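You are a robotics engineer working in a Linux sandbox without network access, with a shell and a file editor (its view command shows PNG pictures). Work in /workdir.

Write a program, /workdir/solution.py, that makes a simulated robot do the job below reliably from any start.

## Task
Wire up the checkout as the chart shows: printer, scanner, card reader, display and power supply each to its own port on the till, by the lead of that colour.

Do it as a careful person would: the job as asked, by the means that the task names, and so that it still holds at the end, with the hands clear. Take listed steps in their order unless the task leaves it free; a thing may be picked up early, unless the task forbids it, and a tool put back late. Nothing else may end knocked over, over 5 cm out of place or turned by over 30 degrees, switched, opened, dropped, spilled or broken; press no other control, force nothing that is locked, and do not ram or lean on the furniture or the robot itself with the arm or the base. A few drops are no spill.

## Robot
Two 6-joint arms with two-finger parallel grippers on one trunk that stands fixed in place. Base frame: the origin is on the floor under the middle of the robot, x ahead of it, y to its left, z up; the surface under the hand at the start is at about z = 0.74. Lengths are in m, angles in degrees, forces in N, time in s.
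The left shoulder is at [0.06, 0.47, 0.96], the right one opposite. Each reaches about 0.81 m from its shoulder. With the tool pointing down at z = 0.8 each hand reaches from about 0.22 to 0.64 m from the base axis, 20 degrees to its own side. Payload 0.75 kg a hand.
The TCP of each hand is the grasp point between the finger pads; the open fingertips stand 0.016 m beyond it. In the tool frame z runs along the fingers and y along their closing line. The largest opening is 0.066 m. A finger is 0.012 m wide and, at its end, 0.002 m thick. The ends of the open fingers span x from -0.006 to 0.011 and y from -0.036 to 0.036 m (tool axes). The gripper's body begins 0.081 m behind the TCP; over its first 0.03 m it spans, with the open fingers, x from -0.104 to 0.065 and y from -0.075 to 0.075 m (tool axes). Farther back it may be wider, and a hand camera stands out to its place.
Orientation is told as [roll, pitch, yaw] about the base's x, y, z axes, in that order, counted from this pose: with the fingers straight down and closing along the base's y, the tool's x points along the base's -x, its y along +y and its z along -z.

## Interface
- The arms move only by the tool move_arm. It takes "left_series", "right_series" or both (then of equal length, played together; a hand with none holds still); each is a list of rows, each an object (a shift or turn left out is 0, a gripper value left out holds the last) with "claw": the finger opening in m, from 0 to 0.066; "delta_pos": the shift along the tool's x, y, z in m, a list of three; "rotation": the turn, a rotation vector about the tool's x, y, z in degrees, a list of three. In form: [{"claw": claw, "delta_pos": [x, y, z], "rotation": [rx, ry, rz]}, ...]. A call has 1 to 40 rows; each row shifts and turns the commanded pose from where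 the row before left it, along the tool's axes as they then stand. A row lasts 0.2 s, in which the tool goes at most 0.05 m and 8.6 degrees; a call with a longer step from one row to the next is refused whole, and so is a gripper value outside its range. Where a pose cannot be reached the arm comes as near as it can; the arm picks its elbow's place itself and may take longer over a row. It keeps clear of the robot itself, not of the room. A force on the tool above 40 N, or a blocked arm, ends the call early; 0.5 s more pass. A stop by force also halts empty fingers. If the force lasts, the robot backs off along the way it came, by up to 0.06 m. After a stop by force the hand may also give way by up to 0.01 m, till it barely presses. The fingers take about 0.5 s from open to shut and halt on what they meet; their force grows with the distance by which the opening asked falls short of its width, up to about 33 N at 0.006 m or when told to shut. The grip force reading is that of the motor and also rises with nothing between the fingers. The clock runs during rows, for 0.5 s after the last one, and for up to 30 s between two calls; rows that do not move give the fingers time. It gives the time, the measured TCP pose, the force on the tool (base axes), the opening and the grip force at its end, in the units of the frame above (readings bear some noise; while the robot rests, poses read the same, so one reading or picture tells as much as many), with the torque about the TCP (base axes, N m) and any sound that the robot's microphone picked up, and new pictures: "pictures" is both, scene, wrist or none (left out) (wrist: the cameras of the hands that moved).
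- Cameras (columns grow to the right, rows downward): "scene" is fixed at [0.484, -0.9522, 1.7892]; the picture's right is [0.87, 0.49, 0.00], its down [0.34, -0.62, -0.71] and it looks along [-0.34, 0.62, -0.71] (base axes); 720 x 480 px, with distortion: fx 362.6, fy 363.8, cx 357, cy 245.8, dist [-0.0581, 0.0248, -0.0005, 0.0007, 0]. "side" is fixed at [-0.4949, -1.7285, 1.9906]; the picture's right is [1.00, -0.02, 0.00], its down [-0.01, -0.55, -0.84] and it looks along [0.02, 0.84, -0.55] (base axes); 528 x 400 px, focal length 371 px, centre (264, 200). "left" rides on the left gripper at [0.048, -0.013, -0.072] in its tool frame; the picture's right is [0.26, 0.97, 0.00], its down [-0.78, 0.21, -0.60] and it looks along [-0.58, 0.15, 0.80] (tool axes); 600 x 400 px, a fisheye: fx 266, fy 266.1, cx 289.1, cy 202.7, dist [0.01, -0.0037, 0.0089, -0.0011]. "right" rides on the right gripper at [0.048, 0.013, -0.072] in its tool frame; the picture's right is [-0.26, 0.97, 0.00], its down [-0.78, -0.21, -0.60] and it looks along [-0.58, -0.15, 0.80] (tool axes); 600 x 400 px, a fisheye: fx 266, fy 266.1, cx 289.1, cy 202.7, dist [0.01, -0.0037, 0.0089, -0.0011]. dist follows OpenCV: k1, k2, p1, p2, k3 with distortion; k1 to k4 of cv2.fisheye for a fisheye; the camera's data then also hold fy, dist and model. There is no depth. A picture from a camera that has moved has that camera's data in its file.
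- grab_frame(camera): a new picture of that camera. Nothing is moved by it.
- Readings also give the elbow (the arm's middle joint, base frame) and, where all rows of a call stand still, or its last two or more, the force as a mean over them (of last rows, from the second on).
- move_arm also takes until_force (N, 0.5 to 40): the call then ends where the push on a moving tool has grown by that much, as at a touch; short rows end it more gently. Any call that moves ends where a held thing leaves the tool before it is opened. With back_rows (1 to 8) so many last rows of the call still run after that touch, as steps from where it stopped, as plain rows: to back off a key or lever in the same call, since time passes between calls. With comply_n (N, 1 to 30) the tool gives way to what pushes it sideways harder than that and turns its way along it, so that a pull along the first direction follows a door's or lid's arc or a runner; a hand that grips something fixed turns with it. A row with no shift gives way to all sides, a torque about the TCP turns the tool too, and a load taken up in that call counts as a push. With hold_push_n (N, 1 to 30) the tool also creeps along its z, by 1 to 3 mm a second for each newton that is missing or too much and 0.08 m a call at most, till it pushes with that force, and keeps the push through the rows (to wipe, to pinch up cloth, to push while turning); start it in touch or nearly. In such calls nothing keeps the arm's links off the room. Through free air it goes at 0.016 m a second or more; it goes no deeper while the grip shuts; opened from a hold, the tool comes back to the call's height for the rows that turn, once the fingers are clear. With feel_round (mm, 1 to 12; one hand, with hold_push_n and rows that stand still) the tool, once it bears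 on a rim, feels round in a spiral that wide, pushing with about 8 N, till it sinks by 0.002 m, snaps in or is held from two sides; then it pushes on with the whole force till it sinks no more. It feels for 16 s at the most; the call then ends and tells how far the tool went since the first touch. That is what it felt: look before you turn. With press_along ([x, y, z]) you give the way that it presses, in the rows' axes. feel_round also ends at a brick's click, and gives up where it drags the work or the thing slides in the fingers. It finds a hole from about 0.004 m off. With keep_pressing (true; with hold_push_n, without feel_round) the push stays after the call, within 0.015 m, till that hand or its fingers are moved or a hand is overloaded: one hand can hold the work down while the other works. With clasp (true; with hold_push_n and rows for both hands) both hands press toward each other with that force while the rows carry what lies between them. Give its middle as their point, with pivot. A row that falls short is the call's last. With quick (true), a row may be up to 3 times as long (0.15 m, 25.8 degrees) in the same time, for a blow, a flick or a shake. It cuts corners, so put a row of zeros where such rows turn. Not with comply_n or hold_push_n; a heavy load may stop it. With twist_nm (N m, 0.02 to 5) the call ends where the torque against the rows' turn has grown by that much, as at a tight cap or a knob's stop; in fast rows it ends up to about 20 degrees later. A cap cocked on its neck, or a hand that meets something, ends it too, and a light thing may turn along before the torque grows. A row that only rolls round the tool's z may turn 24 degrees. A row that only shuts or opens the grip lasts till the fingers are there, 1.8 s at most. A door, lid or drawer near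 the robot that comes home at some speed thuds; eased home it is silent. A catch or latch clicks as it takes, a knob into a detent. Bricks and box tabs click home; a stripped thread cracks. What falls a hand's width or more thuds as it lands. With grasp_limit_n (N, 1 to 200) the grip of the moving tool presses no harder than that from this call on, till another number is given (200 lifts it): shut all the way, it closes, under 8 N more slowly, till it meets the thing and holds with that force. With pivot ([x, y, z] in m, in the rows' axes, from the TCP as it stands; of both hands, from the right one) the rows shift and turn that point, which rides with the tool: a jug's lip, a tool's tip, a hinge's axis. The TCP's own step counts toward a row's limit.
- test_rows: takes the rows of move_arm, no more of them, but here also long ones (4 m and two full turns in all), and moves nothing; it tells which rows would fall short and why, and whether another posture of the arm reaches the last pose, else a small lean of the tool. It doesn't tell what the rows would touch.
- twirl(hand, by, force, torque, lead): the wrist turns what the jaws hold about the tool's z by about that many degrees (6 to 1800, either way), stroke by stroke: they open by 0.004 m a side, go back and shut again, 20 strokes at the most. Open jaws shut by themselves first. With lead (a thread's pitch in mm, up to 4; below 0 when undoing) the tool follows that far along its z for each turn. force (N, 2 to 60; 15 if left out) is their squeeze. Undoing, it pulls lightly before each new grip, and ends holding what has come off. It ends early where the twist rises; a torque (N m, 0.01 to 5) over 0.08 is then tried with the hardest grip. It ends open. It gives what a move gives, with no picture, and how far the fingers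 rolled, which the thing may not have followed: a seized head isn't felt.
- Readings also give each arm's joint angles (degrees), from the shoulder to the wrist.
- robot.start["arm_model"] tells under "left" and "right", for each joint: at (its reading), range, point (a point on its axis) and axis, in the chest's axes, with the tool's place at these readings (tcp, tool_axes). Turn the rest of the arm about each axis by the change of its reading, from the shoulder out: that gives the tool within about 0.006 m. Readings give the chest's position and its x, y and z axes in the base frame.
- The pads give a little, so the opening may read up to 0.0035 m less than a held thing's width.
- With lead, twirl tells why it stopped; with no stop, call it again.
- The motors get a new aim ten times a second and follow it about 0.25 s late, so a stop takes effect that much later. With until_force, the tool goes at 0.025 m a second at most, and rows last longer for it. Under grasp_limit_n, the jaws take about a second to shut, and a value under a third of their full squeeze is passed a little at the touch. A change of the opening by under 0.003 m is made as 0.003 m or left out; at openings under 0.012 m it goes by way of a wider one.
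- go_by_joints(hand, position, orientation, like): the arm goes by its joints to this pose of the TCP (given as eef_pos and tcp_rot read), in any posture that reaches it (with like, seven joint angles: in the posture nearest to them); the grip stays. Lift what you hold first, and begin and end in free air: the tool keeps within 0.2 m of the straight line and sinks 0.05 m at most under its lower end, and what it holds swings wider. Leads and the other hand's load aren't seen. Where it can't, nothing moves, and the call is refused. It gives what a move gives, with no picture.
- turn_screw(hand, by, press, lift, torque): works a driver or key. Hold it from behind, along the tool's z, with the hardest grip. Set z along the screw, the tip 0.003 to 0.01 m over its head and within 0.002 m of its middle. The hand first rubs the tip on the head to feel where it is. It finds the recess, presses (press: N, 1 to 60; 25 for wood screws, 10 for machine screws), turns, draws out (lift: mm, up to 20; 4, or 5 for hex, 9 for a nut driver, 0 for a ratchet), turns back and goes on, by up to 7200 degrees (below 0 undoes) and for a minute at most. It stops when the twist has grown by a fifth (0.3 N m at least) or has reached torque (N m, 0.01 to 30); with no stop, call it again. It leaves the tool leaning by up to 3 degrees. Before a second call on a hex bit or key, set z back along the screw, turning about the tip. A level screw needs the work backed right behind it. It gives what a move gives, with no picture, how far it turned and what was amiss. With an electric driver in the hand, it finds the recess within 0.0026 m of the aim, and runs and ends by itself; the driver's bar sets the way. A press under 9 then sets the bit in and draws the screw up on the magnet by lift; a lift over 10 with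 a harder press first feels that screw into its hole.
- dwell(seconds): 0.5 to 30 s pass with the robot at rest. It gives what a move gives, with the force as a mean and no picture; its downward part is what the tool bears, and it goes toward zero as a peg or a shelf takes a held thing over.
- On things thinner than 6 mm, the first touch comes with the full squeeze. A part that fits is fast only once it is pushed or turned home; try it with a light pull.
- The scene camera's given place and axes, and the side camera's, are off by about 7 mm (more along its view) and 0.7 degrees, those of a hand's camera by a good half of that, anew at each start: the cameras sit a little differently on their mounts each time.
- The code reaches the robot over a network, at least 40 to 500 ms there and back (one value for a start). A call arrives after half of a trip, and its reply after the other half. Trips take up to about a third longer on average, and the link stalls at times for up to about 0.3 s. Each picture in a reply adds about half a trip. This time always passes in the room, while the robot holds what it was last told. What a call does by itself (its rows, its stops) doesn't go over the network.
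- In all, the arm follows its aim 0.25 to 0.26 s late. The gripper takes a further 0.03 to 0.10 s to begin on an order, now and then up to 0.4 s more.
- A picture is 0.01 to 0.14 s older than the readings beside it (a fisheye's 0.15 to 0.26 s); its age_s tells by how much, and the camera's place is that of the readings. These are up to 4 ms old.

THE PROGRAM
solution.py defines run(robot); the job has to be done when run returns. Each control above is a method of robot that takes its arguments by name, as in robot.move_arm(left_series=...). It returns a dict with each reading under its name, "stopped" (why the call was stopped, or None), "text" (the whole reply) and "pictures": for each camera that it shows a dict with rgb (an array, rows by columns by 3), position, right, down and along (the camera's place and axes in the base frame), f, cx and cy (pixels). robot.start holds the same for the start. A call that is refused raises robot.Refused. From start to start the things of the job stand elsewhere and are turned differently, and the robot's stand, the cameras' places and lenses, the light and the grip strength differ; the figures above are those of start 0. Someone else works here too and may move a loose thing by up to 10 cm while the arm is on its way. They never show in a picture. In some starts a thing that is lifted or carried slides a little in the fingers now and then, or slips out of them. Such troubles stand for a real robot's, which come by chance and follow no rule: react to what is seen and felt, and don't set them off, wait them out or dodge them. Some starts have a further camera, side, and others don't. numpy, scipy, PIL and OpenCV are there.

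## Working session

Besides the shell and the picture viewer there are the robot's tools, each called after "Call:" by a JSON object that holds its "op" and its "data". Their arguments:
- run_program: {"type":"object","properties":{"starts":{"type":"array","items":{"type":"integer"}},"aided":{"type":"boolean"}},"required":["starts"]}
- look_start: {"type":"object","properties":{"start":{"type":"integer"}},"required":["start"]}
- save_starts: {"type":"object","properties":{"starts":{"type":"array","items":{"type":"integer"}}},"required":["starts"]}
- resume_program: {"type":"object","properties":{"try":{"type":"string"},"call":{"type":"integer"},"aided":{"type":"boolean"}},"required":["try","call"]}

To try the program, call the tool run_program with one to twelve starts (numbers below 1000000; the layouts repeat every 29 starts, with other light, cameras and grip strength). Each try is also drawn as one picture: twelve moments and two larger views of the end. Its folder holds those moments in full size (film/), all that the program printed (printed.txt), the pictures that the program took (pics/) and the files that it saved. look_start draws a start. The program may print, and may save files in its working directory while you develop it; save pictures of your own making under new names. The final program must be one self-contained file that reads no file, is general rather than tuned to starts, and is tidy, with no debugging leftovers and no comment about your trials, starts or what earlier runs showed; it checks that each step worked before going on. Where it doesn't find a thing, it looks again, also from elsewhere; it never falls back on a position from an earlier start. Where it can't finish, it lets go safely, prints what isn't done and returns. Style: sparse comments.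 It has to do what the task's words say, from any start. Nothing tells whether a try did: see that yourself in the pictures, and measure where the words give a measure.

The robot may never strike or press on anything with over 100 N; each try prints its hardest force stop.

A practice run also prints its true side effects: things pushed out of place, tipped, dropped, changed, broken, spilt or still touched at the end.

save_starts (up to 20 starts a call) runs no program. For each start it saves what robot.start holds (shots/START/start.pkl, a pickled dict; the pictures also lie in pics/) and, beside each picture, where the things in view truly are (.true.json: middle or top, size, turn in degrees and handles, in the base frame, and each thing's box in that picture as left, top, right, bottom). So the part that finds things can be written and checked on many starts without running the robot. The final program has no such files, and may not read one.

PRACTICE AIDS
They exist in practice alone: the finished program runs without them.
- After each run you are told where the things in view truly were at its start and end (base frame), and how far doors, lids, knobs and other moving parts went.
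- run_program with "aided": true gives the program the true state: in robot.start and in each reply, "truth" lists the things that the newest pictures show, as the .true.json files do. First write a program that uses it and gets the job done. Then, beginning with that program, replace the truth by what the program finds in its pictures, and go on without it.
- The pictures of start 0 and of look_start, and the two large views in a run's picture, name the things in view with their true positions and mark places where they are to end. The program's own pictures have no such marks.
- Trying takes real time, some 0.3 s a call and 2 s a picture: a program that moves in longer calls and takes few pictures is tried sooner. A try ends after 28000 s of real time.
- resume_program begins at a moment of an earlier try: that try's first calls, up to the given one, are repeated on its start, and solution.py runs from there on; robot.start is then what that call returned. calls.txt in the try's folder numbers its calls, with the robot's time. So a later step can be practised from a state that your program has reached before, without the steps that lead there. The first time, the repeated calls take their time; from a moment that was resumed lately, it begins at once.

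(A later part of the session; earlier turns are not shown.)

```bash
cd /workdir && ls && wc -l src/*.py && cat ed.py && cat final.sh build.sh && cat src/f_job.py
```

```text
__pycache__
aid.py
an11.py
an13.py
an13b.py
an13c.py
an9.py
arm1.py
arm2.py
arm3.py
arm4.py
arm5.py
ba.py
ba2.py
ba3.pkl
ba3.py
ba_views.pkl
base.py
bd1.py
bd2.py
bd3.py
bias.py
build.sh
bx.py
c1.py
cal_finger.py
cal_mask.py
cl.py
close.pkl
close2.pkl
core.py
e1.py
e2.py
ed.py
ev.pkl
ev.py
ev2.py
ev3.py
evv.py
final.sh
fs.py
g1.py
g10.py
g11.py
g12.py
g13.py
g14.py
g2.py
g3.py
g4.py
g5.py
g6.py
g7.py
g8.py
g9.py
geo.py
gp.py
h1.py
h2.py
h3.py
h4.py
h5.py
h6.py
h7.py
h8.py
hand2.pkl
hv.py
hv2.py
i1.py
i2.py
i3.py
i4.py
k1.py
k2.py
k3.py
kin.py
lag1.py
lag2.py
lag3.py
lay.py
lay2.py
lay3.py
lint.py
lk.py
m1.py
m2.pkl
m2.py
m3.py
m4.py
m5.py
m6.py
m7.py
mont.py
mos.py
mos2.py
mos3.py
mos4.py
mos5.py
mounts.pkl
od.py
oo.py
p1.py
p2.py
p3.py
p4.py
p5.py
p6.py
pics
pk.py
pl1.py
pl2.py
pl3.py
plate.pkl
plot.py
pm.py
poses.pkl
q1.py
q2.py
q3.py
q4.py
q5.py
rc.py
rec.py
rl.py
row.py
rowS.npy
rp.py
runs
s1.py
s2.py
s3.py
sba.py
sba2.py
scenes.pkl
shots
sk1.py
sk2.py
sk3.py
sk4.py
sol_023.py
solution.py
src
src_v1
src_v10
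src_v11
src_v2
src_v3
src_v4
src_v5
src_v6
src_v7
src_v8
src_v9
st.py
start0
t1.py
te.py
te2.py
te3.py
tp.py
tr.py
ts.py
tt.py
tune.py
tx.py
v
vis.py
vw.py
x1.py
x2.py
x3.py
x4.py
x5.py
x6.py
x7.py
xlib.py
   154 src/a_geom.py
   125 src/b_view.py
   126 src/c_row.py
   222 src/c_zplug.py
   258 src/d_arm.py
   220 src/d_find.py
   327 src/e_plan.py
   584 src/f_job.py
  2016 total
def sub(f,a,b):
    s=open(f).read(); assert s.count(a)==1,(f,a,s.count(a)); open(f,'w').write(s.replace(a,b))
def span(f,a,b,new):
    s=open(f).read(); i=s.index(a); j=s.index(b,i); open(f,'w').write(s[:i]+new+s[j:])
JOB,ARM,PLAN,FIND,PLUG='src/f_job.py','src/d_arm.py','src/e_plan.py','src/d_find.py','src/c_zplug.py'
#!/bin/bash
cd /workdir; cat src/[a-z]_*.py | grep -v '# dev$' > solution.py; python -m py_compile solution.py
#!/bin/bash
cd /workdir; cat src/[a-z]_*.py "$@" > solution.py; cat src/[a-z]_*.py > core.py; echo "TRACE=[]" >> core.py; python -m py_compile solution.py


# ---- The job ----

# The sockets in turn. Of two loose plugs, the one that lies farther in the given direction is taken first.
NEAR, FAR = (1, -0.3), (-1, 0)
ORDER = [(6, NEAR), (9, NEAR), (7, NEAR), (4, NEAR), (5, FAR), (8, NEAR), (1, NEAR), (3, NEAR), (0, NEAR), (2, NEAR)]
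LOOKOUTS = [(-0.09, -0.42), (-0.2, -0.3), (-0.09, -0.14), (-0.2, 0), (-0.09, 0.14), (-0.2, 0.3), (-0.09, 0.44)]
# The heights (mm) to aim a plug at in turn, and those for a fresh hold on one that sticks.
HEIGHTS, REGRIP_HEIGHTS = (0.4, -0.2, 1.1, 0.4), (-1, 0.4)
# The pushes (N) in turn, and the length (mm) over which a plug fits tightly.
PUSHES, STROKE = (1, 2, 4, 6, 9, 12, 15, 18, 21, 24, 27, 30, 32, 32, 32), 6
# The least opening of fingers that hold a cable.
PINCHED = 0.8 * MM


def tip_of(arm):
    return arm.held @ shift(arm.shape.nose)


class Job:
    def __init__(self, robot):
        self.sounds, self.table, self.random = [], Table(), np.random.default_rng(0)
        self.arms = [Arm(robot, 'left', 1, self.sounds), Arm(robot, 'right', -1, self.sounds)]
        self.sightings, self.seated, self.entered, self.at_work = [], set(), set(), set()
        self.failures, self.handled = np.zeros(len(SOCKET_Y)), set()
        self.turn_to(0)

    # -- Getting ready --

    def in_base(self, arm, x, y, z, pitch=0):
        """A pose given in the base frame, with y toward the arm's own side."""
        return inv(arm.row) @ hand_pose((x, y * arm.side, z), pitch)

    def park(self, arm):
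        if arm in self.at_work:
            arm.travel(self.in_base(arm, 0.3, 0.4, 0.98))
            self.at_work.remove(arm)

    def call_up(self, arm):
        for other in self.arms:
            if other is not arm:
                self.park(other)
        self.at_work.add(arm)

    def measure_mount(self, arm):
        for y in (0.3, 0.2, 0.4):
            arm.move(self.in_base(arm, 0.33, y, 0.96, 10), claw=0.066)
            wide = arm.look()
            arm.grip(0.02)
            mount, quality = fit_mount([wide, arm.look()], arm.mount)
            TRACE.append(('mount', arm.name, quality))  # dev
            if quality > 0.4:
                arm.mount = mount
                return arm.grip(0.066)
        raise Trouble(f'the {arm.name} camera does not show the fingers clearly')

    def sight(self, view, camera):
        """Adds a picture of the row to the calibration."""
        camera, information, met, sought = track_row(view, camera, np.array([10.0] * 3 + [2] * 3), (5, 3, 3, 2))
        TRACE.append(('sight', view.arm.name, met, sought))  # dev
        if met < max(0.75 * sought, 30):
            return False
        view.camera = camera
        doubt = np.linalg.inv(information + 1e-3 * np.eye(6)) + np.diag([0.3] * 3 + [0.06] * 3) ** 2
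        self.sightings.append((view, np.linalg.cholesky(np.linalg.inv(doubt)).T))
        calibrate(self.arms, self.sightings)
        return True

    def survey(self, arm):
        self.call_up(arm)
        for x, y in ((0.37, 0.06), (0.33, 0.0), (0.33, 0.14), (0.3, 0.07)):
            arm.move(self.in_base(arm, x, y, 0.92, -45))
            view = arm.look()
            camera = lock_row(view)
            if camera is not None and self.sight(view, camera):
                break
        else:
            raise Trouble('the till is not in sight')
        for y, z, pitch, yaw in ((0.15, 0.18, -45, 0), (0.27, 0.18, -45, 0), (0.2, 0.19, 0, 0), (0.15, 0.16, -25, -60),
                                 (0.03, 0.16, -25, 45)):
            pose = hand_pose((-0.14, y * arm.side, z), pitch, yaw * arm.side)
            if arm.ease(pose) > 0:
                arm.move(pose)
                view = arm.look()
                self.sight(view, search_row(view, view.camera, (9, 12, 9)))

    def prepare(self):
        for arm in self.arms:
            arm.jump(self.in_base(arm, 0.33, 0.3, 0.98))
        for arm in self.arms:
            self.measure_mount(arm)
        for arm in self.arms:
            self.survey(arm)
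        TRACE.append(('cal', self.arms[0].row, [(a.zeros, a.flange, a.mount) for a in self.arms]))  # dev

    # -- Looking for plugs --

    def solids(self):
        """The devices and the seated plugs, which hide the table."""
        boxes = [box_planes((x + 0.06, y, 0), (0.06, half, height)) for x, y, half, height in DEVICES]
        return boxes + [box_planes((SEATED_X, SOCKET_Y[k], SOCKET_Z), (0.024, 0.014, 0.01)) for k in self.seated]

    def scan(self, arm):
        self.table.update(Ground(arm.look(), self.solids()))

    def look_down(self, x, y, z=0.2):
        """Scans the table around x, y with the arm that is at work, if it gets there easily."""
        pose = hand_pose((x, y, z))
        arm = max(self.arms, key=lambda arm: min(margins(arm.joints_for(pose))[0], 0.8) + 0.5 * (arm in self.at_work))
        self.call_up(arm)
        arm.travel(arm.eased(arm.spelled(pose), 0.066), claw=0.066)
        self.scan(arm)
        note('down', View.last, y)  # dev

    def loose(self, colour, quality):
        count = 2 - sum(SOCKET_LEAD[k] == colour for k in self.seated)
        plugs = [plug.pose for plug in self.table.plugs[colour] if plug.quality > quality]
        return plugs[:count], count

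    def find(self, colour):
        """The loose plugs of a lead: where they were last seen, else from all around."""
        looked = []
        lead = self.table.leads[colour].clip(0.5, None) - 0.5
        last = [plug.pose[1, 3] for plug in self.table.plugs[colour]] + [np.sum(lead * PLACES[..., 1]) / (lead.sum() + 1e-9)]
        lookouts = sorted(LOOKOUTS, key=lambda at: -abs(at[1] - last[0]))
        while True:
            for plug in self.loose(colour, DOUBTFUL)[0]:
                if all(np.linalg.norm(plug[:2, 3] - at) > 0.05 for at in looked):
                    looked.append(plug[:2, 3])
                    x, y, _ = apply(plug, (-0.02, 0, 0))
                    self.look_down(np.clip(x - 0.01, -0.24, -0.075), min(y, 0.52), 0.14)
                    break
            else:
                plugs, count = self.loose(colour, CLEAR)
                if len(plugs) == count:
                    return plugs
                if not lookouts:
                    return self.loose(colour, DOUBTFUL)[0]
                self.look_down(*lookouts.pop())

    def look_in_hand(self, arm):
        """Measures how the plug sits in the fingers, and gives the picture."""
        view = arm.look()
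        arm.held = fit_held(view, arm.shape, arm.held)
        note('hand', view, arm.shape.colour, arm.held, 0)  # dev
        return view

    def look_in_socket(self, arm, socket):
        """How deep (mm) a plug's tip is in a socket; None if it is empty."""
        self.call_up(arm)
        arm.travel(arm.eased(arm.spelled(hand_pose((-0.06, SOCKET_Y[socket], 0.11), -25)), 0.066), claw=0.066)
        view = arm.look()
        self.align(arm, view, (6, 6, 6))
        arm.trim = np.eye(4)
        gap, showing = fit_in_socket(view, socket)
        note('check', view, socket, gap, showing, hole_contrast(view, socket))  # dev
        return PLUGS[SOCKET_LEAD[socket]].nose / MM - gap if showing - hole_contrast(view, socket) > 0.18 else None

    def align(self, arm, view, span=None):
        """Corrects the arm's readings by the sockets in this picture."""
        plugs = [(PLUGS[SOCKET_LEAD[k]], inv(view.camera) @ seat(k)) for k in self.seated]
        if arm.shape:
            plugs.append((arm.shape, inv(arm.mount) @ arm.held))

        def hidden(points):
            return np.any([blocked(shape.whole, inv(pose)[:3, 3], points @ pose[:3, :3]) for shape, pose in plugs], 0)

        camera = search_row(view, view.camera, span) if span else view.camera
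        camera, _, met, sought = track_row(view, camera, np.array([1.5] * 3 + [0.3] * 3), (4, 3, 2), hidden)
        TRACE.append(('align', untwist(inv(view.camera @ inv(arm.mount)) @ camera @ inv(arm.mount)) / UNIT, met, sought))  # dev
        if met > 0.65 * sought:
            arm.trim = arm.trim @ arm.mount @ inv(view.camera) @ camera @ inv(arm.mount)
            view.camera = camera

    # -- Handling plugs --

    def come_above(self, plan, height, *openings):
        arm, goal = plan.hold.arm, grasp_pose(plan.shape, plan.pose, plan.hold, height)
        self.call_up(arm)
        narrow = breadth(plan.shape, skew(plan.shape, plan.pose, plan.hold)) + 0.01
        claw = next((opening for opening in openings if arm.clearance(goal, opening) > 8 * MM), narrow)
        if height > 0.05:
            arm.travel(goal, claw=claw)
        else:
            if arm.clearance(goal, arm.opening) < 0.01:
                arm.grip(claw)
            arm.move(goal, claw=claw)

    def find_again(self, plan):
        """The plan with the thing's pose as the hand above it shows it."""
        shape, colour = plan.shape, self.colour
        self.table.forget(plan.pose)
        self.scan(plan.hold.arm)
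        note('hover', View.last, shape.colour, plan.pose)  # dev
        poses = [plug.pose for plug in self.table.plugs[colour]]
        if shape is CABLE:
            poses = [lying(CABLE, *place, heading(plan.pose) + (degrees - heading(plan.pose) + 90) % 180 - 90)
                     for place, degrees in zip(*self.table.strands(colour))]
        gaps = [np.linalg.norm((pose - plan.pose)[:2, 3]) / 0.02 + abs(wrap(heading(pose) - heading(plan.pose))) / 50
                for pose in poses]
        if min(gaps, default=np.inf) > (1.8 if shape is CABLE else 1):
            if shape is not CABLE:
                self.table.doubt(colour, plan.pose)
            raise Trouble(f'the {colour} lead does not lie as it was seen')
        return plan._replace(pose=poses[np.argmin(gaps)])

    def inspect(self, plan):
        """The plan with the plug's pose as a close picture shows it."""
        self.come_above(plan, 0.025, 0.042)
        view = plan.hold.arm.look()
        pose, showing = examine(view, plan.shape, plan.pose)
        note('close', view, plan.shape.colour, pose, showing)  # dev
        if showing < 0.25:
            self.table.doubt(plan.shape.colour, plan.pose)
            raise Trouble(f'the {plan.shape.colour} plug does not show between the fingers')
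        return plan._replace(pose=pose)

    def take_aim(self, planner, plan):
        """Brings the hand close above the thing, and adapts the plan to how it truly lies."""
        self.come_above(plan, 0.06, 0.066, 0.045)
        plan = self.find_again(plan)
        if plan.shape is CABLE:
            self.come_above(plan, 0.025, 0.042)
            return self.find_again(plan)
        plan = self.inspect(plan)
        before, plan = plan, planner.for_plug(plan.pose)
        if not plan.hold:
            raise Trouble(f'the {self.colour} plug cannot be taken as it lies')
        TRACE.append(('replan', plan.hold[1:], plan.hold.arm.name, plan.merit, plan.pose, plan.route and plan.route[-1]))  # dev
        old, new = before.hold, plan.hold
        if (old.arm, old.turn) != (new.arm, new.turn):
            self.come_above(before, 0.07)
            self.come_above(plan, 0.06, 0.045)
        elif abs(old.lean - new.lean) < 8 and abs(old.pitch - new.pitch) < 12:
            return plan
        return self.inspect(plan)

    def pick(self, planner, plan):
        """Takes hold of a thing. Where it is crowded, the finger goes down close along its side."""
        shape, pose, hold, arm = plan.shape, plan.pose, plan.hold, plan.hold.arm
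        crowded = planner.crowding(shape, pose, hold.along) > 0.12
        room = 2.5 if self.failures[self.socket] % 2 and shape is not CABLE else 4.5 if abs(hold.lean) > 8 else 6
        left, right = np.where(crowded, 1.2, room) * MM
        aside = shift(*squared(pose, hold)[:3, 1] * (left - right) / 2)
        goal = aside @ grasp_pose(shape, pose, hold)
        arm.move(aside @ grasp_pose(shape, pose, hold, 0.018), 0.008)
        arm.grip(max(breadth(shape, skew(shape, pose, hold)) + left + right, 0.012))
        for stage in [aside @ grasp_pose(shape, pose, hold, 0.005)] * int(crowded.any()) + [goal]:
            arm.move(stage, 0.006)
            TRACE.append(('grasp', untwist(inv(stage) @ arm.pose()) / UNIT, crowded.any(), crowded))  # dev
            if (arm.pose() - stage)[2, 3] > (0.008 if shape is CABLE and stage is goal else 0.005):
                raise Trouble(f'the fingers do not get down beside the {self.colour} lead')
        arm.grip(0)
        if shape is CABLE:
            goal = self.feel_for_cable(arm, goal)
        arm.shape, arm.held = shape, held_pose(shape, pose, hold)
        self.check_grip(arm, plan.route is None)
        self.table.forget(pose)
        self.handled.add(self.colour)
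        if shape is not CABLE and planner.covered(pose) and arm.ease(back := shift(*-0.03 * pose[:2, 0], 3 * MM) @ goal) > 0:
            TRACE.append(('info', 'back'))  # dev
            arm.move(goal := arm.eased(arm.spelled(back)), 0.01)
        arm.move(shift(z=0.06) @ goal, 0.015)
        self.check_grip(arm, plan.route is None)
< truncated lines 462-479 >
... = 2 * min(shape.half) - 2.5 * MM, 2 * np.hypot(*shape.half[1:])
        TRACE.append(('opening', arm.opening, 2 * shape.half_width))  # dev
        if not least < arm.opening < most:
            raise Trouble(f'the fingers do not hold the {self.colour} lead as they should')

    def let_go(self, arm):
        """Opens and lifts the fingers. If they lean, they first tip the plug over onto its face."""
        arm.grip(min(arm.opening + 0.01, 0.066))
        pose = arm.pose()
        arm.shape, arm.trim = None, np.eye(4)
        swept = shift(*-0.04 * pose[2, 1] * pose[:2, 1], 1 * MM) @ arm.pose()
        if abs(pose[2, 1]) > 0.4 and arm.clearance(swept, arm.opening) > 0:
            TRACE.append(('info', 'sweep'))  # dev
            arm.move(swept, 0.006)
        arm.move(shift(*-0.015 * pose[:3, 2]) @ shift(z=0.045) @ arm.pose(), 0.015)

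    def lay_down(self, arm, route):
        for pose in route[:-1]:
            arm.travel(pose, 0.02)
            if arm.shape is CABLE: note('haul', arm.look())  # dev
        self.check_grip(arm, False)
        arm.move(route[-1], 0.012)
        if distance(arm.pose(), route[-1]) > 0.02:
            raise Trouble(f'the {self.colour} lead does not get to its place')
        if arm.shape is CABLE:
            self.table.plugs[self.colour].clear()
            self.table.leads[self.colour][:] = 0
        self.table.expect(self.colour, route[-2] @ arm.held)
        self.let_go(arm)

    def aim(self, arm, socket, x, z=0):
        """The hand's pose with the plug's tip at x and z (mm) from the middle of the socket's mouth."""
        return shift(x * MM, 0, z * MM) @ seat(socket) @ inv(tip_of(arm))

    def offset(self, arm, socket):
        return (inv(seat(socket)) @ arm.pose() @ tip_of(arm))[:3, 3] / MM

    def strayed(self, arm, socket):
        """How far (mm) the hand has left the way that the plug can take in the socket."""
        depth, y, z = self.offset(arm, socket)
        return np.linalg.norm([max(depth - arm.shape.nose / MM, 0), y, z])

    def approach(self, arm, socket, z):
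        """Brings the tip into the mouth in small steps, which teach each joint the lead that it needs."""
        way = arm.joints_for(self.aim(arm, socket, 0)) - arm.joints_for(self.aim(arm, socket, -10))
        arm.lead = arm.sag(arm.q)[1] * np.clip(way / (0.2 * DEG), -1, 1)
        for allowed in (0.9, 1.1, np.inf):
            arm.move(self.aim(arm, socket, -22, z), 0.006)
            for x in (-18, -15, -12, -9, -6, -3):
                arm.advance(self.aim(arm, socket, x, z), tip_of(arm))
                miss = np.hypot(*self.offset(arm, socket)[1:] - [0, z])
                arm.learn(self.aim(arm, socket, x, z), 0.5 * (x > -18))
                step('a', arm, self.offset(arm, socket))  # dev
                if x == -9 and allowed < 1:
                    self.align(arm, self.look_in_hand(arm))
            if miss < allowed:
                break
        self.entered.add(socket)
        for x in (-1, 1):
            arm.advance(self.aim(arm, socket, x, z), tip_of(arm))
            step('e', arm, self.offset(arm, socket))  # dev

    def press(self, arm, socket, z, patient):
        """Pushes ever harder while keeping the hand in line, and gives up at a jam. Tells whether the plug snapped home."""
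        tight, side, depths = arm.shape.nose / MM - STROKE, np.zeros(2), {}
        heard = len(self.sounds)
        with suppress(Trouble):
            for force in PUSHES:
                depth, *off = self.offset(arm, socket) - [0, 0, z]
                depths[force] = depth
                missed = force > 15 and depth < tight - 1.2
                jammed = force > 21 and depth < min(tight + 1.3, depths[12] + 1) and not patient
                if missed or jammed or self.strayed(arm, socket) > 4 or 'snap' in self.sounds[heard:]:
                    break
                side = np.clip(side - np.multiply(off, (0.7, 0.7) if force > 9 else (0.5, 0)), -5, 5)
                arm.advance(self.aim(arm, socket, depth + 0.5, z), tip_of(arm), np.r_[force, side])
                step('p', arm, self.offset(arm, socket), np.r_[force, side], 0, self.sounds[heard:])  # dev
        arm.relax()
        return 'snap' in self.sounds[heard:]

    def withdraw(self, arm, socket):
        """Draws the plug out of the mouth with a moderate pull. Tells whether it came."""
        for force in range(0, 19, 3):
            depth = self.offset(arm, socket)[0]
            if depth < -0.5:
                return True
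            arm.advance(self.aim(arm, socket, depth - 3), tip_of(arm), (-force, 0, 0))
            step('w', arm, self.offset(arm, socket))  # dev
        arm.relax()
        return False

    def take_in_socket(self, arm, socket, depth, pitch):
        """Takes a fresh hold on a plug that sticks in its socket."""
        shape = PLUGS[self.colour]
        depth = np.clip(depth, shape.nose / MM - STROKE, shape.nose / MM)
        arm.grip(2 * shape.half_width + 0.01)
        arm.shape, arm.held = shape, held_pose(shape, lying(shape, 0, 0, 0), Hold(arm, pitch, along=-2 * MM))
        arm.move(self.aim(arm, socket, depth - 6), 0.006)
        arm.move(self.aim(arm, socket, depth), 0.002)
        arm.grip(0)
        self.check_grip(arm)
        self.align(arm, self.look_in_hand(arm))

    def push_home(self, arm, socket, z, patient):
        """Seats the plug and lets it go, or else draws it out again. Tells whether it is seated."""
        for z in (z, *REGRIP_HEIGHTS):
            if self.press(arm, socket, z, patient):
                TRACE.append(('seated', socket))  # dev
                self.note_seated(self.seated | {socket})
                self.let_go(arm)
                return True
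            note('stuck', arm.look(), arm.shape.colour, arm.held)  # dev
            slid = self.strayed(arm, socket) > 6
            if self.withdraw(arm, socket):
                if slid:
                    raise Trouble(f'the {self.colour} plug has shifted in the fingers')
                return False
            self.take_in_socket(arm, socket, self.offset(arm, socket)[0], hand_angles(arm.pose())[0])
            patient = True
        self.let_go(arm)
        raise Trouble(f'the {self.colour} plug sticks halfway')

    def insert(self, arm, socket):
        for attempt, z in enumerate(HEIGHTS):
            arm.move(self.aim(arm, socket, -90), 0.02)
            if arm.astray:
                arm.jump(self.aim(arm, socket, -90))
            self.check_grip(arm)
            self.look_in_hand(arm)
            home = self.aim(arm, socket, arm.shape.nose / MM)
            if arm.ease(home) < -0.4 or arm.clearance(home, 0.02) < -1 * MM:
                raise Trouble(f'the {self.colour} plug has shifted in the fingers')
            arm.move(self.aim(arm, socket, -28), 0.015)
            view = arm.look()
            note('row', view)  # dev
            self.align(arm, view, (6, 6, 6))
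            self.approach(arm, socket, z)
            if self.push_home(arm, socket, z, attempt > 1):
                return
        raise Trouble(f'the {self.colour} plug does not go in')

    def note_seated(self, sockets):
        self.seated = sockets
        for arm in self.arms:
            arm.obstacles = np.vstack([DEVICES] + [(-0.042, SOCKET_Y[k], 0.011, SOCKET_Z + 0.007) for k in sockets])
            arm.wary = bool(sockets)

    def recover(self, arm, lower):
        """Lets go of what the hand holds, after lowering it if asked to, and brings the hand into free air."""
        arm.relax()
        if arm.shape is not None:
            pose, (pitch, yaw, _) = arm.pose(), hand_angles(arm.pose())
            if lower and pose[2, 3] > 0.03 and arm.opening > PINCHED:
                spot = hand_pose((np.clip(pose[0, 3], -0.18, -0.12), pose[1, 3], 0.022), pitch, yaw)
                arm.move(shift(spot[0, 3] - pose[0, 3]) @ pose, 0.015)
                arm.move(spot, 0.012)
            self.table.expect(self.colour, arm.pose() @ arm.held)
            self.let_go(arm)
        pose = arm.pose()
        if pose[2, 3] < 0.06:
            arm.move(shift(*-0.03 * pose[:3, 2]) @ pose, 0.015)
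        pose[2, 3] = max(pose[2, 3], 0.14)
        arm.travel(arm.eased(arm.spelled(pose), arm.opening))

    # -- The sockets in turn --

    def planner(self, socket, other_end=None):
        return Planner(self.arms, self.table, socket, other_end, self.random, min(0.15 * self.failures[socket], 0.6))

    def plan_haul(self, socket, plugs, wanted_y):
        end = np.mean([middle_of(PLUGS[self.colour], plug)[:2] for plug in plugs], 0)
        x, y = end - LEG * unit(np.mean([plug[:2, 0] for plug in plugs], 0))
        self.look_down(np.clip(x, -0.24, -0.075), np.clip(y, -0.5, 0.5), 0.14)
        planner = self.planner(socket)
        return planner, planner.haul(end, wanted_y)

    def choose(self, socket, direction):
        """The next step toward filling a socket, and its planner."""
        shape, failures = PLUGS[self.colour], self.failures[socket]
        plugs = sorted(self.find(self.colour), key=lambda plug: -plug[:2, 3] @ direction)
        ends = [np.array([SEATED_X, SOCKET_Y[k]]) for k in self.seated if SOCKET_LEAD[k] == self.colour]
        choices = []
        for plug in plugs or [None]:
            others = ends + [middle_of(shape, other)[:2] for other in plugs if other is not plug] + [None]
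            planner = self.planner(socket, others[0])
            plan = NO_PLAN if plug is None else planner.for_plug(plug)
            second = bool(choices and self.colour not in self.handled) and (2.2 if plugs[0][0, 3] < BRINK else 0.7)
            choices.append((plan.merit - second + planner.chance(), planner, plan, plug))
        worth, planner, plan, _ = max(choices, key=lambda choice: choice[0])
        if worth < -1.5 or failures % 4 == 3:
            _, other, _, plug = choices[self.random.integers(len(choices))]
            other, way = (other, NO_PLAN) if ends or len(plugs) < 2 else self.plan_haul(socket, plugs, SOCKET_Y[socket])
            way = way if way.hold else other.tug(plug)
            planner, plan = (other, way) if way.hold else (planner, plan)
        return planner, plan

    def carry_out(self, socket, planner, plan):
        if not plan.hold:
            raise Trouble(f'no loose {self.colour} plug is in reach')
        TRACE.append(('plan', socket, plan.hold[1:], plan.hold.arm.name, plan.merit, plan.pose, plan.shape.colour, plan.route and plan.route[-1], len(LOG), plan.route))  # dev
        plan = self.take_aim(planner, plan)
        self.pick(planner, plan)
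        if plan.route:
            self.lay_down(plan.hold.arm, plan.route)
        else:
            plan.hold.arm.travel(self.aim(plan.hold.arm, socket, -90, 20), 0.025)
            self.insert(plan.hold.arm, socket)

    def work_on(self, socket, direction):
        """Takes one plug a step further: into the socket, or to where it can be taken to the socket."""
        if socket in self.entered and (hold := self.planner(socket).best_taker()):
            depth = self.look_in_socket(hold.arm, socket)
            if depth is None:
                self.entered.remove(socket)
            else:
                self.take_in_socket(hold.arm, socket, depth, hold.pitch)
                if not self.push_home(hold.arm, socket, HEIGHTS[0], True):
                    self.insert(hold.arm, socket)
        if socket not in self.seated:
            self.carry_out(socket, *self.choose(socket, direction))
        return socket in self.seated

    def review(self, socket):
        """A seated plug counts as loose again if it is gone, or stands out after one was heard to pop."""
        depth = self.look_in_socket(self.arms[int(SOCKET_Y[socket] < 0)], socket)
        if depth is None or 'pop' in self.sounds and depth < PLUGS[self.colour].nose / MM - 4:
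            self.note_seated(self.seated - {socket})
            TRACE.append(('info', 'unseated', socket))  # dev
        return True

    def put_aside(self, socket):
        """The lead that is wired last is taken out of the others' way, to beyond its own socket."""
        plugs = self.find(self.colour)
        if not plugs or min(plug[1, 3] for plug in plugs) > 0.15:
            return True
        self.carry_out(socket, *self.plan_haul(socket, plugs, 0.5))
        return False

    def repeat(self, times, step, *arguments):
        """Takes a step till it tells that it is done; after any trouble, the hands are freed first."""
        for _ in range(times):
            if LOG[-1][2]['time_s'] > LIMIT and step in (self.work_on, self.put_aside): return  # dev
            try:
                if step(*arguments) is not False:
                    return
            except Trouble as trouble:
                TRACE.append(('trouble', 0, str(trouble)))  # dev
                print(f'Setback with the {self.colour} lead: {trouble}.')
                self.failures[self.socket] += 1
                self.free_hands()

    def turn_to(self, socket):
        self.socket, self.colour = socket, SOCKET_LEAD[socket]

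    def free_hands(self):
        for arm in self.at_work:
            for lower in (True, True, False, False):
                with suppress(Trouble):
                    self.recover(arm, lower)
                    break

    def order(self):
        """The sockets in turn. If the first lead touches the second near the table's edge, it must not push that over."""
        first, second = (self.table.strands(SOCKET_LEAD[ORDER[k][0]])[0] for k in (0, 2))
        touching = (np.linalg.norm(first[:, None] - second, axis=-1) < 0.03).any(1) & (first[:, 0] < BRINK + 0.03)
        return ORDER[2:4] + ORDER[:2] + ORDER[4:] if touching.sum() > 50 else ORDER

    def wire(self):
        for x, y in LOOKOUTS:
            self.repeat(2, self.look_down, x, y)
        self.repeat(6, self.put_aside, 0)
        self.failures[:] = 0
        self.handled.clear()
        for x, y in LOOKOUTS[::-1]:
            self.repeat(2, self.look_down, x, y)
        order = self.order()
        TRACE.append(('info', 'order', order[0][0]))  # dev
        for times in (10, 6, 4, 4):
            for socket, direction in order:
                self.turn_to(socket)
                self.repeat(times * (socket not in self.seated), self.work_on, socket, direction)
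            for socket in sorted(self.seated):
                self.turn_to(socket)
                self.repeat(2, self.review, socket)
            if len(self.seated) == len(SOCKET_Y):
                break


def run(robot):
    job = Job(robot)
    try:
        job.prepare()
        job.wire()
    except Trouble as trouble:
        print(f'Stopped: {trouble}.')
        job.free_hands()
    for x, y in LOOKOUTS:  # dev
        job.repeat(1, job.look_down, x, y)  # dev
    for arm in job.arms:
        job.repeat(3, job.park, arm)
    for socket in sorted(set(range(len(SOCKET_Y))) - job.seated):
        print(f'Not done: the {SOCKET_LEAD[socket]} lead is not plugged into the {SOCKET_NAME[socket]}.')
```

```bash
cd /workdir && sed -n 222,250p src/f_job.py && cat src/e_plan.py
```

```text
        plan = self.find_again(plan)
        if plan.shape is CABLE:
            self.come_above(plan, 0.025, 0.042)
            return self.find_again(plan)
        plan = self.inspect(plan)
        before, plan = plan, planner.for_plug(plan.pose)
        if not plan.hold:
            raise Trouble(f'the {self.colour} plug cannot be taken as it lies')
        TRACE.append(('replan', plan.hold[1:], plan.hold.arm.name, plan.merit, plan.pose, plan.route and plan.route[-1]))  # dev
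        old, new = before.hold, plan.hold
        if (old.arm, old.turn) != (new.arm, new.turn):
            self.come_above(before, 0.07)
            self.come_above(plan, 0.06, 0.045)
        elif abs(old.lean - new.lean) < 8 and abs(old.pitch - new.pitch) < 12:
            return plan
        return self.inspect(plan)

    def pick(self, planner, plan):
        """Takes hold of a thing. Where it is crowded, the finger goes down close along its side."""
        shape, pose, hold, arm = plan.shape, plan.pose, plan.hold, plan.hold.arm
        crowded = planner.crowding(shape, pose, hold.along) > 0.12
        room = 2.5 if self.failures[self.socket] % 2 and shape is not CABLE else 4.5 if abs(hold.lean) > 8 else 6
        left, right = np.where(crowded, 1.2, room) * MM
        aside = shift(*squared(pose, hold)[:3, 1] * (left - right) / 2)
        goal = aside @ grasp_pose(shape, pose, hold)
        arm.move(aside @ grasp_pose(shape, pose, hold, 0.018), 0.008)
        arm.grip(max(breadth(shape, skew(shape, pose, hold)) + left + right, 0.012))
        for stage in [aside @ grasp_pose(shape, pose, hold, 0.005)] * int(crowded.any()) + [goal]:
            arm.move(stage, 0.006)


# ---- Plans ----

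FINGERTIP, TIP_HALF_WIDTH = np.array([4.2, 0, 15.3]) * MM, 4.8 * MM
CABLE = Shape('cable', (0, 2.2, 2.2, 2.2, 0, 0, 0, 0, 0, 0))
FREE_END, LEG, DANGLE, SEATED_X = 0.09, 0.24, 0.36, -0.02
# A hold: the hand's pitch against the plug, its lean about it, its turn (0 or 180) and its place along it.
Hold = namedtuple('Hold', 'arm pitch lean turn along', defaults=(0, 0, 0))
# A plan without a route ends in the socket. A route is the hand's way to where it lays the thing down.
Plan = namedtuple('Plan', 'merit shape pose hold route')
NO_PLAN = Plan(-np.inf, None, None, None, None)


def best(plans):
    return max(plans, key=lambda plan: plan.merit, default=NO_PLAN)


def every_hold(*choices):
    return [(Hold(*choice), 1) for choice in product(*choices)]


def seat(socket):
    """A seated plug's pose. The last one is round, and is rolled to keep the hand away from the display."""
    return frame(rot_x(8 * DEG * (socket == 9)), (0, SOCKET_Y[socket], SOCKET_Z))


def skew(shape, pose, hold):
    return roll_of(shape, pose) - hold.lean


def breadth(shape, degrees):
    """How wide a thing is between the pads when it is skewed by this much."""
    return 2 * shape.half[1:] @ np.abs([np.cos(degrees * DEG), np.sin(degrees * DEG)]) if shape.length else 2 * shape.radius


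def footing(shape, pose):
    """The level frame in a lying thing's middle, and its half length and half width as seen from above."""
    level = frame(rot_z(heading(pose) * DEG), middle_of(shape, pose))
    return level, np.array([shape.length, breadth(shape, roll_of(shape, pose))]) / 2


def squared(pose, hold):
    """The thing's pose once the pads have turned it square to them."""
    return unrolled(pose) @ frame(rot_x(hold.lean * DEG))


def grasp_pose(shape, pose, hold, height=0):
    """The hand's pose with its fingertips beside a lying thing, as deep as the table lets them; or that much above it."""
    square = squared(pose, hold)
    hand = square @ hand_pose((hold.along - shape.length / 2, 0, 0), hold.pitch, hold.turn) @ shift(*-FINGERTIP)
    wide = breadth(shape, skew(shape, pose, hold)) / 2 + 5 * MM
    corners = apply(hand, FINGERTIP + lattice([-TIP_HALF_WIDTH, TIP_HALF_WIDTH], [-wide, wide], [0]))
    floor = max(1.5 - abs(hold.lean) / 30, 0.5) * MM if shape.length else -1 * MM
    deepest = TIP_HALF_WIDTH * abs(np.sin(hold.pitch * DEG)) - shape.half_height + floor
    return shift(*square[:3, 2] * (max((floor - corners[:, 2].min()) / square[2, 2], deepest) + height)) @ hand


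def held_pose(shape, pose, hold):
    return inv(grasp_pose(shape, pose, hold)) @ squared(pose, hold)


def ease_of_grasp(shape, pose, hold):
    grasp = grasp_pose(shape, pose, hold)
    poses = grasp, shift(*0.06 * squared(pose, hold)[:3, 2]) @ grasp
    ease, opening = hold.arm.ease(*poses), breadth(shape, skew(shape, pose, hold)) + 12 * MM
    return min(ease, *(hold.arm.clearance(at, opening) / (8 * MM) for at in poses)) if ease > 0 else ease


def ease_of_insertion(arm, held, socket):
    home = seat(socket) @ inv(held)
    ease = arm.ease(home, shift(-0.04) @ home)
    return min(ease, arm.clearance(home, 0.02) / (6 * MM)) if ease > 0 else ease


def merit(shape, pose, hold, ease):
    if ease <= 0:
        return -np.inf
    awry = min(abs(skew(shape, pose, hold)), 20) / 40 + abs(hold.lean) / 150
    slant = abs(hold.pitch) / 120 if shape is CABLE else abs(hold.pitch + 25) / 80
    return np.sqrt(ease) - awry - slant - hold.turn / 900 - 25 * abs(hold.along)


def bearing(vector):
    return np.arctan2(vector[1], vector[0]) / DEG


class Planner:
    """Finds ways to bring a plug to one socket, given where the lead's other end is. Boldness gives chance a say."""

    def __init__(self, arms, table, socket, other_end, random, boldness):
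        self.arms, self.table, self.other_end, self.random, self.boldness = arms, table, other_end, random, boldness
        self.anchored = other_end is not None and other_end[0] == SEATED_X
        self.shape = shape = PLUGS[SOCKET_LEAD[socket]]
        self.taken, self.foreign = table.taken(), table.taken(shape.colour)
        holds = [Hold(arm, pitch, along=along * MM) for arm in arms for pitch in range(-40, -9, 5) for along in (0, -5, 5)]
        eases = [ease_of_insertion(hold.arm, held_pose(shape, lying(shape, 0, 0, 0), hold), socket) for hold in holds]
        self.takers = [(hold, ease) for hold, ease in zip(holds, eases) if ease > 0]

    def best_taker(self):
        flat = lying(self.shape, 0, 0, 0)
        return max(self.takers, key=lambda taker: merit(self.shape, flat, *taker), default=[None])[0]

    def chance(self):
        return self.random.random() * self.boldness

    def crowding(self, shape, pose, along):
        """How much of the fingers' room to the left and right of a thing is taken by cables and plugs."""
        level, (_, wide) = footing(shape, pose)

        def zone(*gaps):
            aside = wide + np.array(gaps) * MM
            return apply(level, [lattice(along + np.arange(-6, 7, 1.5) * MM, side * aside, [0]) for side in (1, -1)])

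        others = [footing(body, other) for colour, body in PLUGS.items() for quality, other in self.table.plugs[colour]
                  if quality > CLEAR and not (body is shape and same_plug(shape, pose, other))]
        plugs = [(np.abs(apply(inv(middle), zone(2, 5)))[..., :2] < half).all(2).any(1) for middle, half in others]
        return (read_map(self.foreign, zone(1, 2.5, 4, 5.5, 7)).mean(1) + read_map(self.taken, zone(5, 7)).mean(1) / 3
                + np.any(plugs, 0))

    def covered(self, plug):
        """Whether another lead runs across the front of a plug."""
        front = apply(unrolled(plug), [lattice([x], np.arange(-4, 5, 2), [0]) * MM for x in range(-10, 16, 2)])
        return read_map(self.foreign, front).mean(1).max() > 0.6

    def holds(self, shape, pose, pairs):
        """Plans to take a thing in each of these holds, which come with a bound on their ease; the best come first."""
        crowds = {along: self.crowding(shape, pose, along).mean() for along in {hold.along for hold, _ in pairs}}
        plans = [Plan(merit(shape, pose, hold, min(ease, ease_of_grasp(shape, pose, hold))) - 3 * crowds[hold.along]
                      + self.chance() / 2, shape, pose, hold, None) for hold, ease in pairs]
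        return sorted((plan for plan in plans if plan.merit > -np.inf), key=lambda plan: -plan.merit)

    def direct(self, plug):
        """A hold in which the plug can go straight into the socket."""
        rolled = roll_of(self.shape, plug)
        give = 18 if self.shape.half_width < 1.3 * self.shape.half_height else 11
        leans = np.clip(rolled * (abs(rolled) > 5), -38, 38) + np.array([0, -give / 2, give / 2, 1 - give, give - 1])
        pairs = [(hold._replace(lean=lean), ease) for hold, ease in self.takers for lean in leans
                 if abs(lean) <= 38 and abs(lean - rolled) <= give + 2]
        return best(self.holds(self.shape, plug, pairs))

    def handiness(self, plug):
        """How well a plug at this spot could be taken to the socket, even if it springs round a little."""
        turns = [plug @ frame(rot_z(degrees * DEG)) for degrees in (0, -25, 25)]
        eases = [max([min(ease, ease_of_grasp(self.shape, pose, hold)) for hold, ease in self.takers
                      if not hold.along and hold.pitch % 10], default=0) for pose in turns]
        return np.sqrt(np.clip(eases, 0, 1)).mean() if eases[0] > 0 else -np.inf

    def spots(self, shape, pose):
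        """Places to lay a thing on, each with its cost and the pose that the plug will have; the cheapest come first.

        A plug that its lead has rolled over goes to the far side of the other end, where the lead lies slack.
        A lead with no end seated must not swing over the table's edge.
        """
        ahead, here = FREE_END * (shape is CABLE), middle_of(shape, pose)[:2]
        footprint = lattice(np.arange(-30, 28, 3), np.arange(-18, 19, 3)) * MM
        twisted = abs(roll_of(shape, pose)) > 30 and not shape.round
        spots = []
        for *place, degrees in lattice(np.arange(-0.2, -0.05, 0.02), np.arange(-0.45, 0.49, 0.03), np.arange(-90, 91, 30)):
            plug = lying(self.shape, *(place + turned(np.array([ahead, 0]), degrees)[0]), degrees)
            way = np.linalg.norm(place - here)
            cost = 4 * abs(plug[0, 3] + 0.11) + abs(wrap(degrees - heading(pose))) / 600 + way + self.chance()
            if self.other_end is not None:
                chord = place - self.other_end
                span = np.linalg.norm(chord)
                if span > min(max(np.linalg.norm(here - self.other_end), 0.15) if ahead else 1, 0.38):
                    continue
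                if twisted:
                    same_side = chord[1] * (here - self.other_end)[1] > 0
                    cost += 5 * abs(span - 0.15) + abs(degrees - np.sign(chord[1]) * 20) / 90 + 0.5 * same_side - way
            if not self.anchored:
                cost += 6 * max(TABLE_EDGE - apply(plug, (-LEG - 0.02, 0, 0))[0], 0)
            if ahead or twisted:
                cost += 8 * max(FREE_END - way, 0)
            cost += 4 * read_map(self.taken, middle_of(self.shape, plug)[:2] + turned(footprint, degrees)).mean()
            spots.append((cost, (*place, degrees), plug))
        return sorted(spots, key=lambda entry: entry[0])

    def cable_holds(self, pose, pitches=(0, -12, 12)):
        return self.holds(CABLE, pose, every_hold(self.arms, pitches, (0, -10, 10), (0, 180)))

    def relay(self, shape, pose):
        """A hold, and a bare spot to lay the thing on from which the plug can be taken to the socket."""
        rolled, plan = roll_of(shape, pose) * (shape is not CABLE), NO_PLAN
        edgewise = round(rolled / 90)
        leans = np.clip(rolled - 90 * edgewise, -20, 20) + np.array([0, -7, 7, -14, 14])
        choices = every_hold(self.arms, (-25, -35, -12, 0, 12), leans, (0, 180), (0, -8 * MM, 8 * MM))
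        givers = (self.cable_holds(pose) if shape is CABLE else self.holds(shape, pose, choices))[:16]
        for cost, spot, plug in self.spots(shape, pose) if givers else ():
            if givers[0].merit + 1 - cost < plan.merit:
                break
            taking = self.handiness(plug) - cost
            for giver in givers:
                if taking + giver.merit > plan.merit:
                    hold = giver.hold._replace(lean=-30 * edgewise)
                    laid = lying(shape, *spot, 60 * edgewise)
                    ease = ease_of_grasp(shape, laid, hold)
                    if ease > 0:
                        drop = shift(z=2 * MM) @ squared(laid, hold) @ inv(held_pose(shape, pose, giver.hold))
                        route = [shift(z=0.06) @ drop, drop]
                        if shape is CABLE:
                            route = [shift(z=0.12) @ grasp_pose(shape, pose, giver.hold),
                                     shift(*0.06 * laid[:2, 0], 0.12) @ drop, drop]
                        if hold.arm.ease(*route[-2:]) > 0:
                            plan = best([plan, giver._replace(merit=taking + giver.merit + np.sqrt(ease) - 1, route=route)])
        return plan

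    def for_plug(self, plug):
        plan = self.direct(plug)
        if plan.merit < 0 and (relay := self.relay(self.shape, plug)).hold:
            worth = relay.merit / 3 - 0.6
            if worth - 2 * self.crowding(self.shape, plug, relay.hold.along).mean() > plan.merit:
                return relay._replace(merit=worth)
        return plan

    def grips(self, end, cost_of):
        """Places to take the cable at, headed toward this end, with their costs; the cheapest come first."""
        grips = []
        for place, degrees in zip(*(part[::3] for part in self.table.strands(self.shape.colour))):
            ahead, aside = np.abs(along := turned(end - place, -degrees)[0])
            pose = lying(CABLE, *place, degrees + 180 * (along[0] < 0))
            if place[0] > TABLE_EDGE + 0.008:
                grips.append((cost_of(ahead, aside) + 4 * self.crowding(CABLE, pose, 0).mean() + self.chance(), pose))
        return sorted(grips, key=lambda grip: grip[0])

    def tug(self, plug):
        """A way to move a plug by its cable. Without a plug in sight, the cable is taken where it gets out of sight."""
        places = self.table.strands(self.shape.colour)[0]
        if len(places) < 10:
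            return NO_PLAN
        ends = places[places[:, 0] < TABLE_EDGE + 0.012]
        hanging = plug is None and len(ends) and self.chance() < 0.4
        if plug is None:
            ends = ends if hanging else places
            away = np.linalg.norm(ends - (places.mean(0) if self.other_end is None else self.other_end), axis=1)
            end = ends[np.argmax(away * [1 + self.chance() for _ in away])]
        else:
            end = apply(plug, (-0.04, 0, 0))[:2]
        for _, pose in self.grips(end, lambda ahead, aside: 15 * abs(ahead - 0.035) + 25 * aside)[:60:4]:
            plan = self.reel(pose) if hanging else self.relay(CABLE, pose)
            if plan.hold:
                return plan
        return NO_PLAN

    def reel(self, pose):
        """A way to lift a cable from the table's edge and lay it near the row, so that its hanging plug comes up."""
        anchor = self.other_end if self.anchored else np.array([SEATED_X, pose[1, 3]])
        reach, plans = np.clip(np.linalg.norm(pose[:2, 3] - anchor) - 0.04, 0.1, 0.24), []
        for giver, side in product(self.cable_holds(pose)[:12], (1, -1)):
            arm, grasp, y = giver.hold.arm, grasp_pose(CABLE, pose, giver.hold), anchor[1] + 0.85 * side * reach
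            pitch, yaw, _ = hand_angles(grasp) + [0, wrap(180 - 25 * side - heading(pose)), 0]
            route = [shift(z=0.05) @ grasp] + [arm.eased((-0.085, *at, pitch, yaw, 0))
                                               for at in ((anchor[1], reach + 0.02), (y, 0.08), (y, 0.03))]
            if arm.ease(*route) > -0.15 and arm.clearance(route[-1], 0.015) > 0:
                gain = np.linalg.norm((route[-1] - grasp)[:2, 3]) + route[-1][0, 3] + route[1][0, 3]
                plans.append(giver._replace(merit=giver.merit + 8 * gain, route=route))
        return best(plans)

    def beds(self, wanted_y):
        """Where the whole lead could lie: the cost, its bend's place and its plugs' heading; the cheapest come first."""
        places, headings = lattice(np.arange(-0.235, -0.05, 0.02), np.arange(-0.5, 0.56, 0.02)), np.arange(-135, 136, 15)
        footprint = lattice(np.arange(0, 0.3, 0.01), np.arange(-0.03, 0.031, 0.005))
        points = places[:, None, None] + turned(footprint, headings)
        x, y = np.moveaxis(points, -1, 0)
        fits = ((x > TABLE_EDGE + 0.005) & (x < np.where(y > 0.43, 0.045, -0.02)) & (y > -0.52) & (y < 0.57)).all(2)
        others = np.zeros_like(self.foreign)
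        for colour, shape in PLUGS.items():
            for quality, plug in self.table.plugs[colour] * (shape is not self.shape):
                others[np.linalg.norm(PLACES - middle_of(shape, plug)[:2], axis=-1) < 0.03] = quality > CLEAR
        points = points[fits]
        costs = (read_map(self.foreign, points) * (3 + 20 * footprint[:, 0]) + 10 * read_map(others, points)).mean(1)
        costs += 8 * np.maximum(-0.17 - points[:, -1, 0], 0) + 3 * np.abs(points[..., 1] - wanted_y).mean(1)
        costs += self.boldness * self.random.random(len(costs))
        i, j = np.nonzero(fits)
        return [(costs[k], places[i[k]], headings[j[k]]) for k in np.argsort(costs)]

    def haul(self, end, wanted_y):
        """A way to lift the whole lead by its bend and lay it out in handy reach, given where its plugs are.

        If the arm that gets there cannot reach the bend, the other one draws the bend toward it.
        """
        grips = self.grips(end, lambda ahead, aside: 12 * abs(np.hypot(ahead, aside) - LEG))[:24:2]
        givers = [giver._replace(merit=giver.merit - cost + grips[0][0])
                  for cost, pose in grips for giver in self.cable_holds(pose, (0, -12, 12, -24, -35))]
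        givers.sort(key=lambda giver: -giver.merit)
        arms = {hold.arm for hold, _ in self.takers}
        takers = [giver for giver in givers if giver.hold.arm in arms and giver.merit > -0.6][:30]
        plan = NO_PLAN
        for cost, place, degrees in self.beds(wanted_y) if takers else ():
            if takers[0].merit + 1 - cost < plan.merit:
                break
            ends = place + turned(lattice([LEG], [-0.02, 0.02]), degrees)
            plugs = [lying(self.shape, *at, degrees) for at in ends]
            taking = min(map(self.handiness, plugs)) - cost
            for giver in takers:
                if taking + giver.merit > plan.merit:
                    route = self.sweep(giver, place, degrees, degrees - bearing(end - giver.pose[:2, 3]))
                    plan = giver._replace(merit=taking + giver.merit, route=route) if route else plan
        return plan if plan.hold else self.draw(givers, end)

    def sweep(self, giver, place, degrees, turn):
        """The route on which a lead dangles, and is then laid down plugs first."""
        arm, grasp = giver.hold.arm, grasp_pose(CABLE, giver.pose, giver.hold)
        pitch, yaw, _ = hand_angles(grasp)
        for slant in (pitch / 2, 0, pitch):
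            drop = hand_pose((*place, 0.03), slant, yaw + turn)
            start = shift(*turned(np.array([LEG + 0.02, 0]), degrees)[0], DANGLE - 0.06) @ drop
            if arm.ease(drop, start) > 0 and min(arm.clearance(pose, 0.015) for pose in (drop, start)) > 0:
                ways = [np.r_[-0.13, pose[1, 3], DANGLE, arm.spelled(pose)[3:]] for pose in (grasp, start)]
                return [*map(arm.eased, ways), start, drop]

    def draw(self, givers, end):
        """A way to draw a lead's bend to a bare place between the arms."""
        places = apply(inv(self.arms[0].row), lattice(np.arange(0.3, 0.42, 0.01), np.arange(-0.06, 0.04, 0.01), [0]))
        patch = lattice(np.arange(-0.05, 0.016, 0.004), np.arange(-0.03, 0.031, 0.004))
        plans = []
        for giver in givers[:8]:
            arm, grasp = giver.hold.arm, grasp_pose(CABLE, giver.pose, giver.hold)
            costs = [5 * read_map(self.foreign, place + turned(patch, bearing(place - end))).mean()
                     + np.linalg.norm(place - grasp[:2, 3]) + self.chance() for place in places[:, :2]]
            for k in np.argsort(costs):
                drop = shift(*places[k, :2] - giver.pose[:2, 3], 0.005) @ grasp
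                route = [shift(z=0.07) @ grasp, shift(z=0.06) @ drop, drop]
                if arm.ease(*route) > 0.1 and arm.clearance(drop, 0.015) > 0:
                    plans.append(giver._replace(merit=giver.merit - costs[k], route=route))
                    break
        return best(plans)
```

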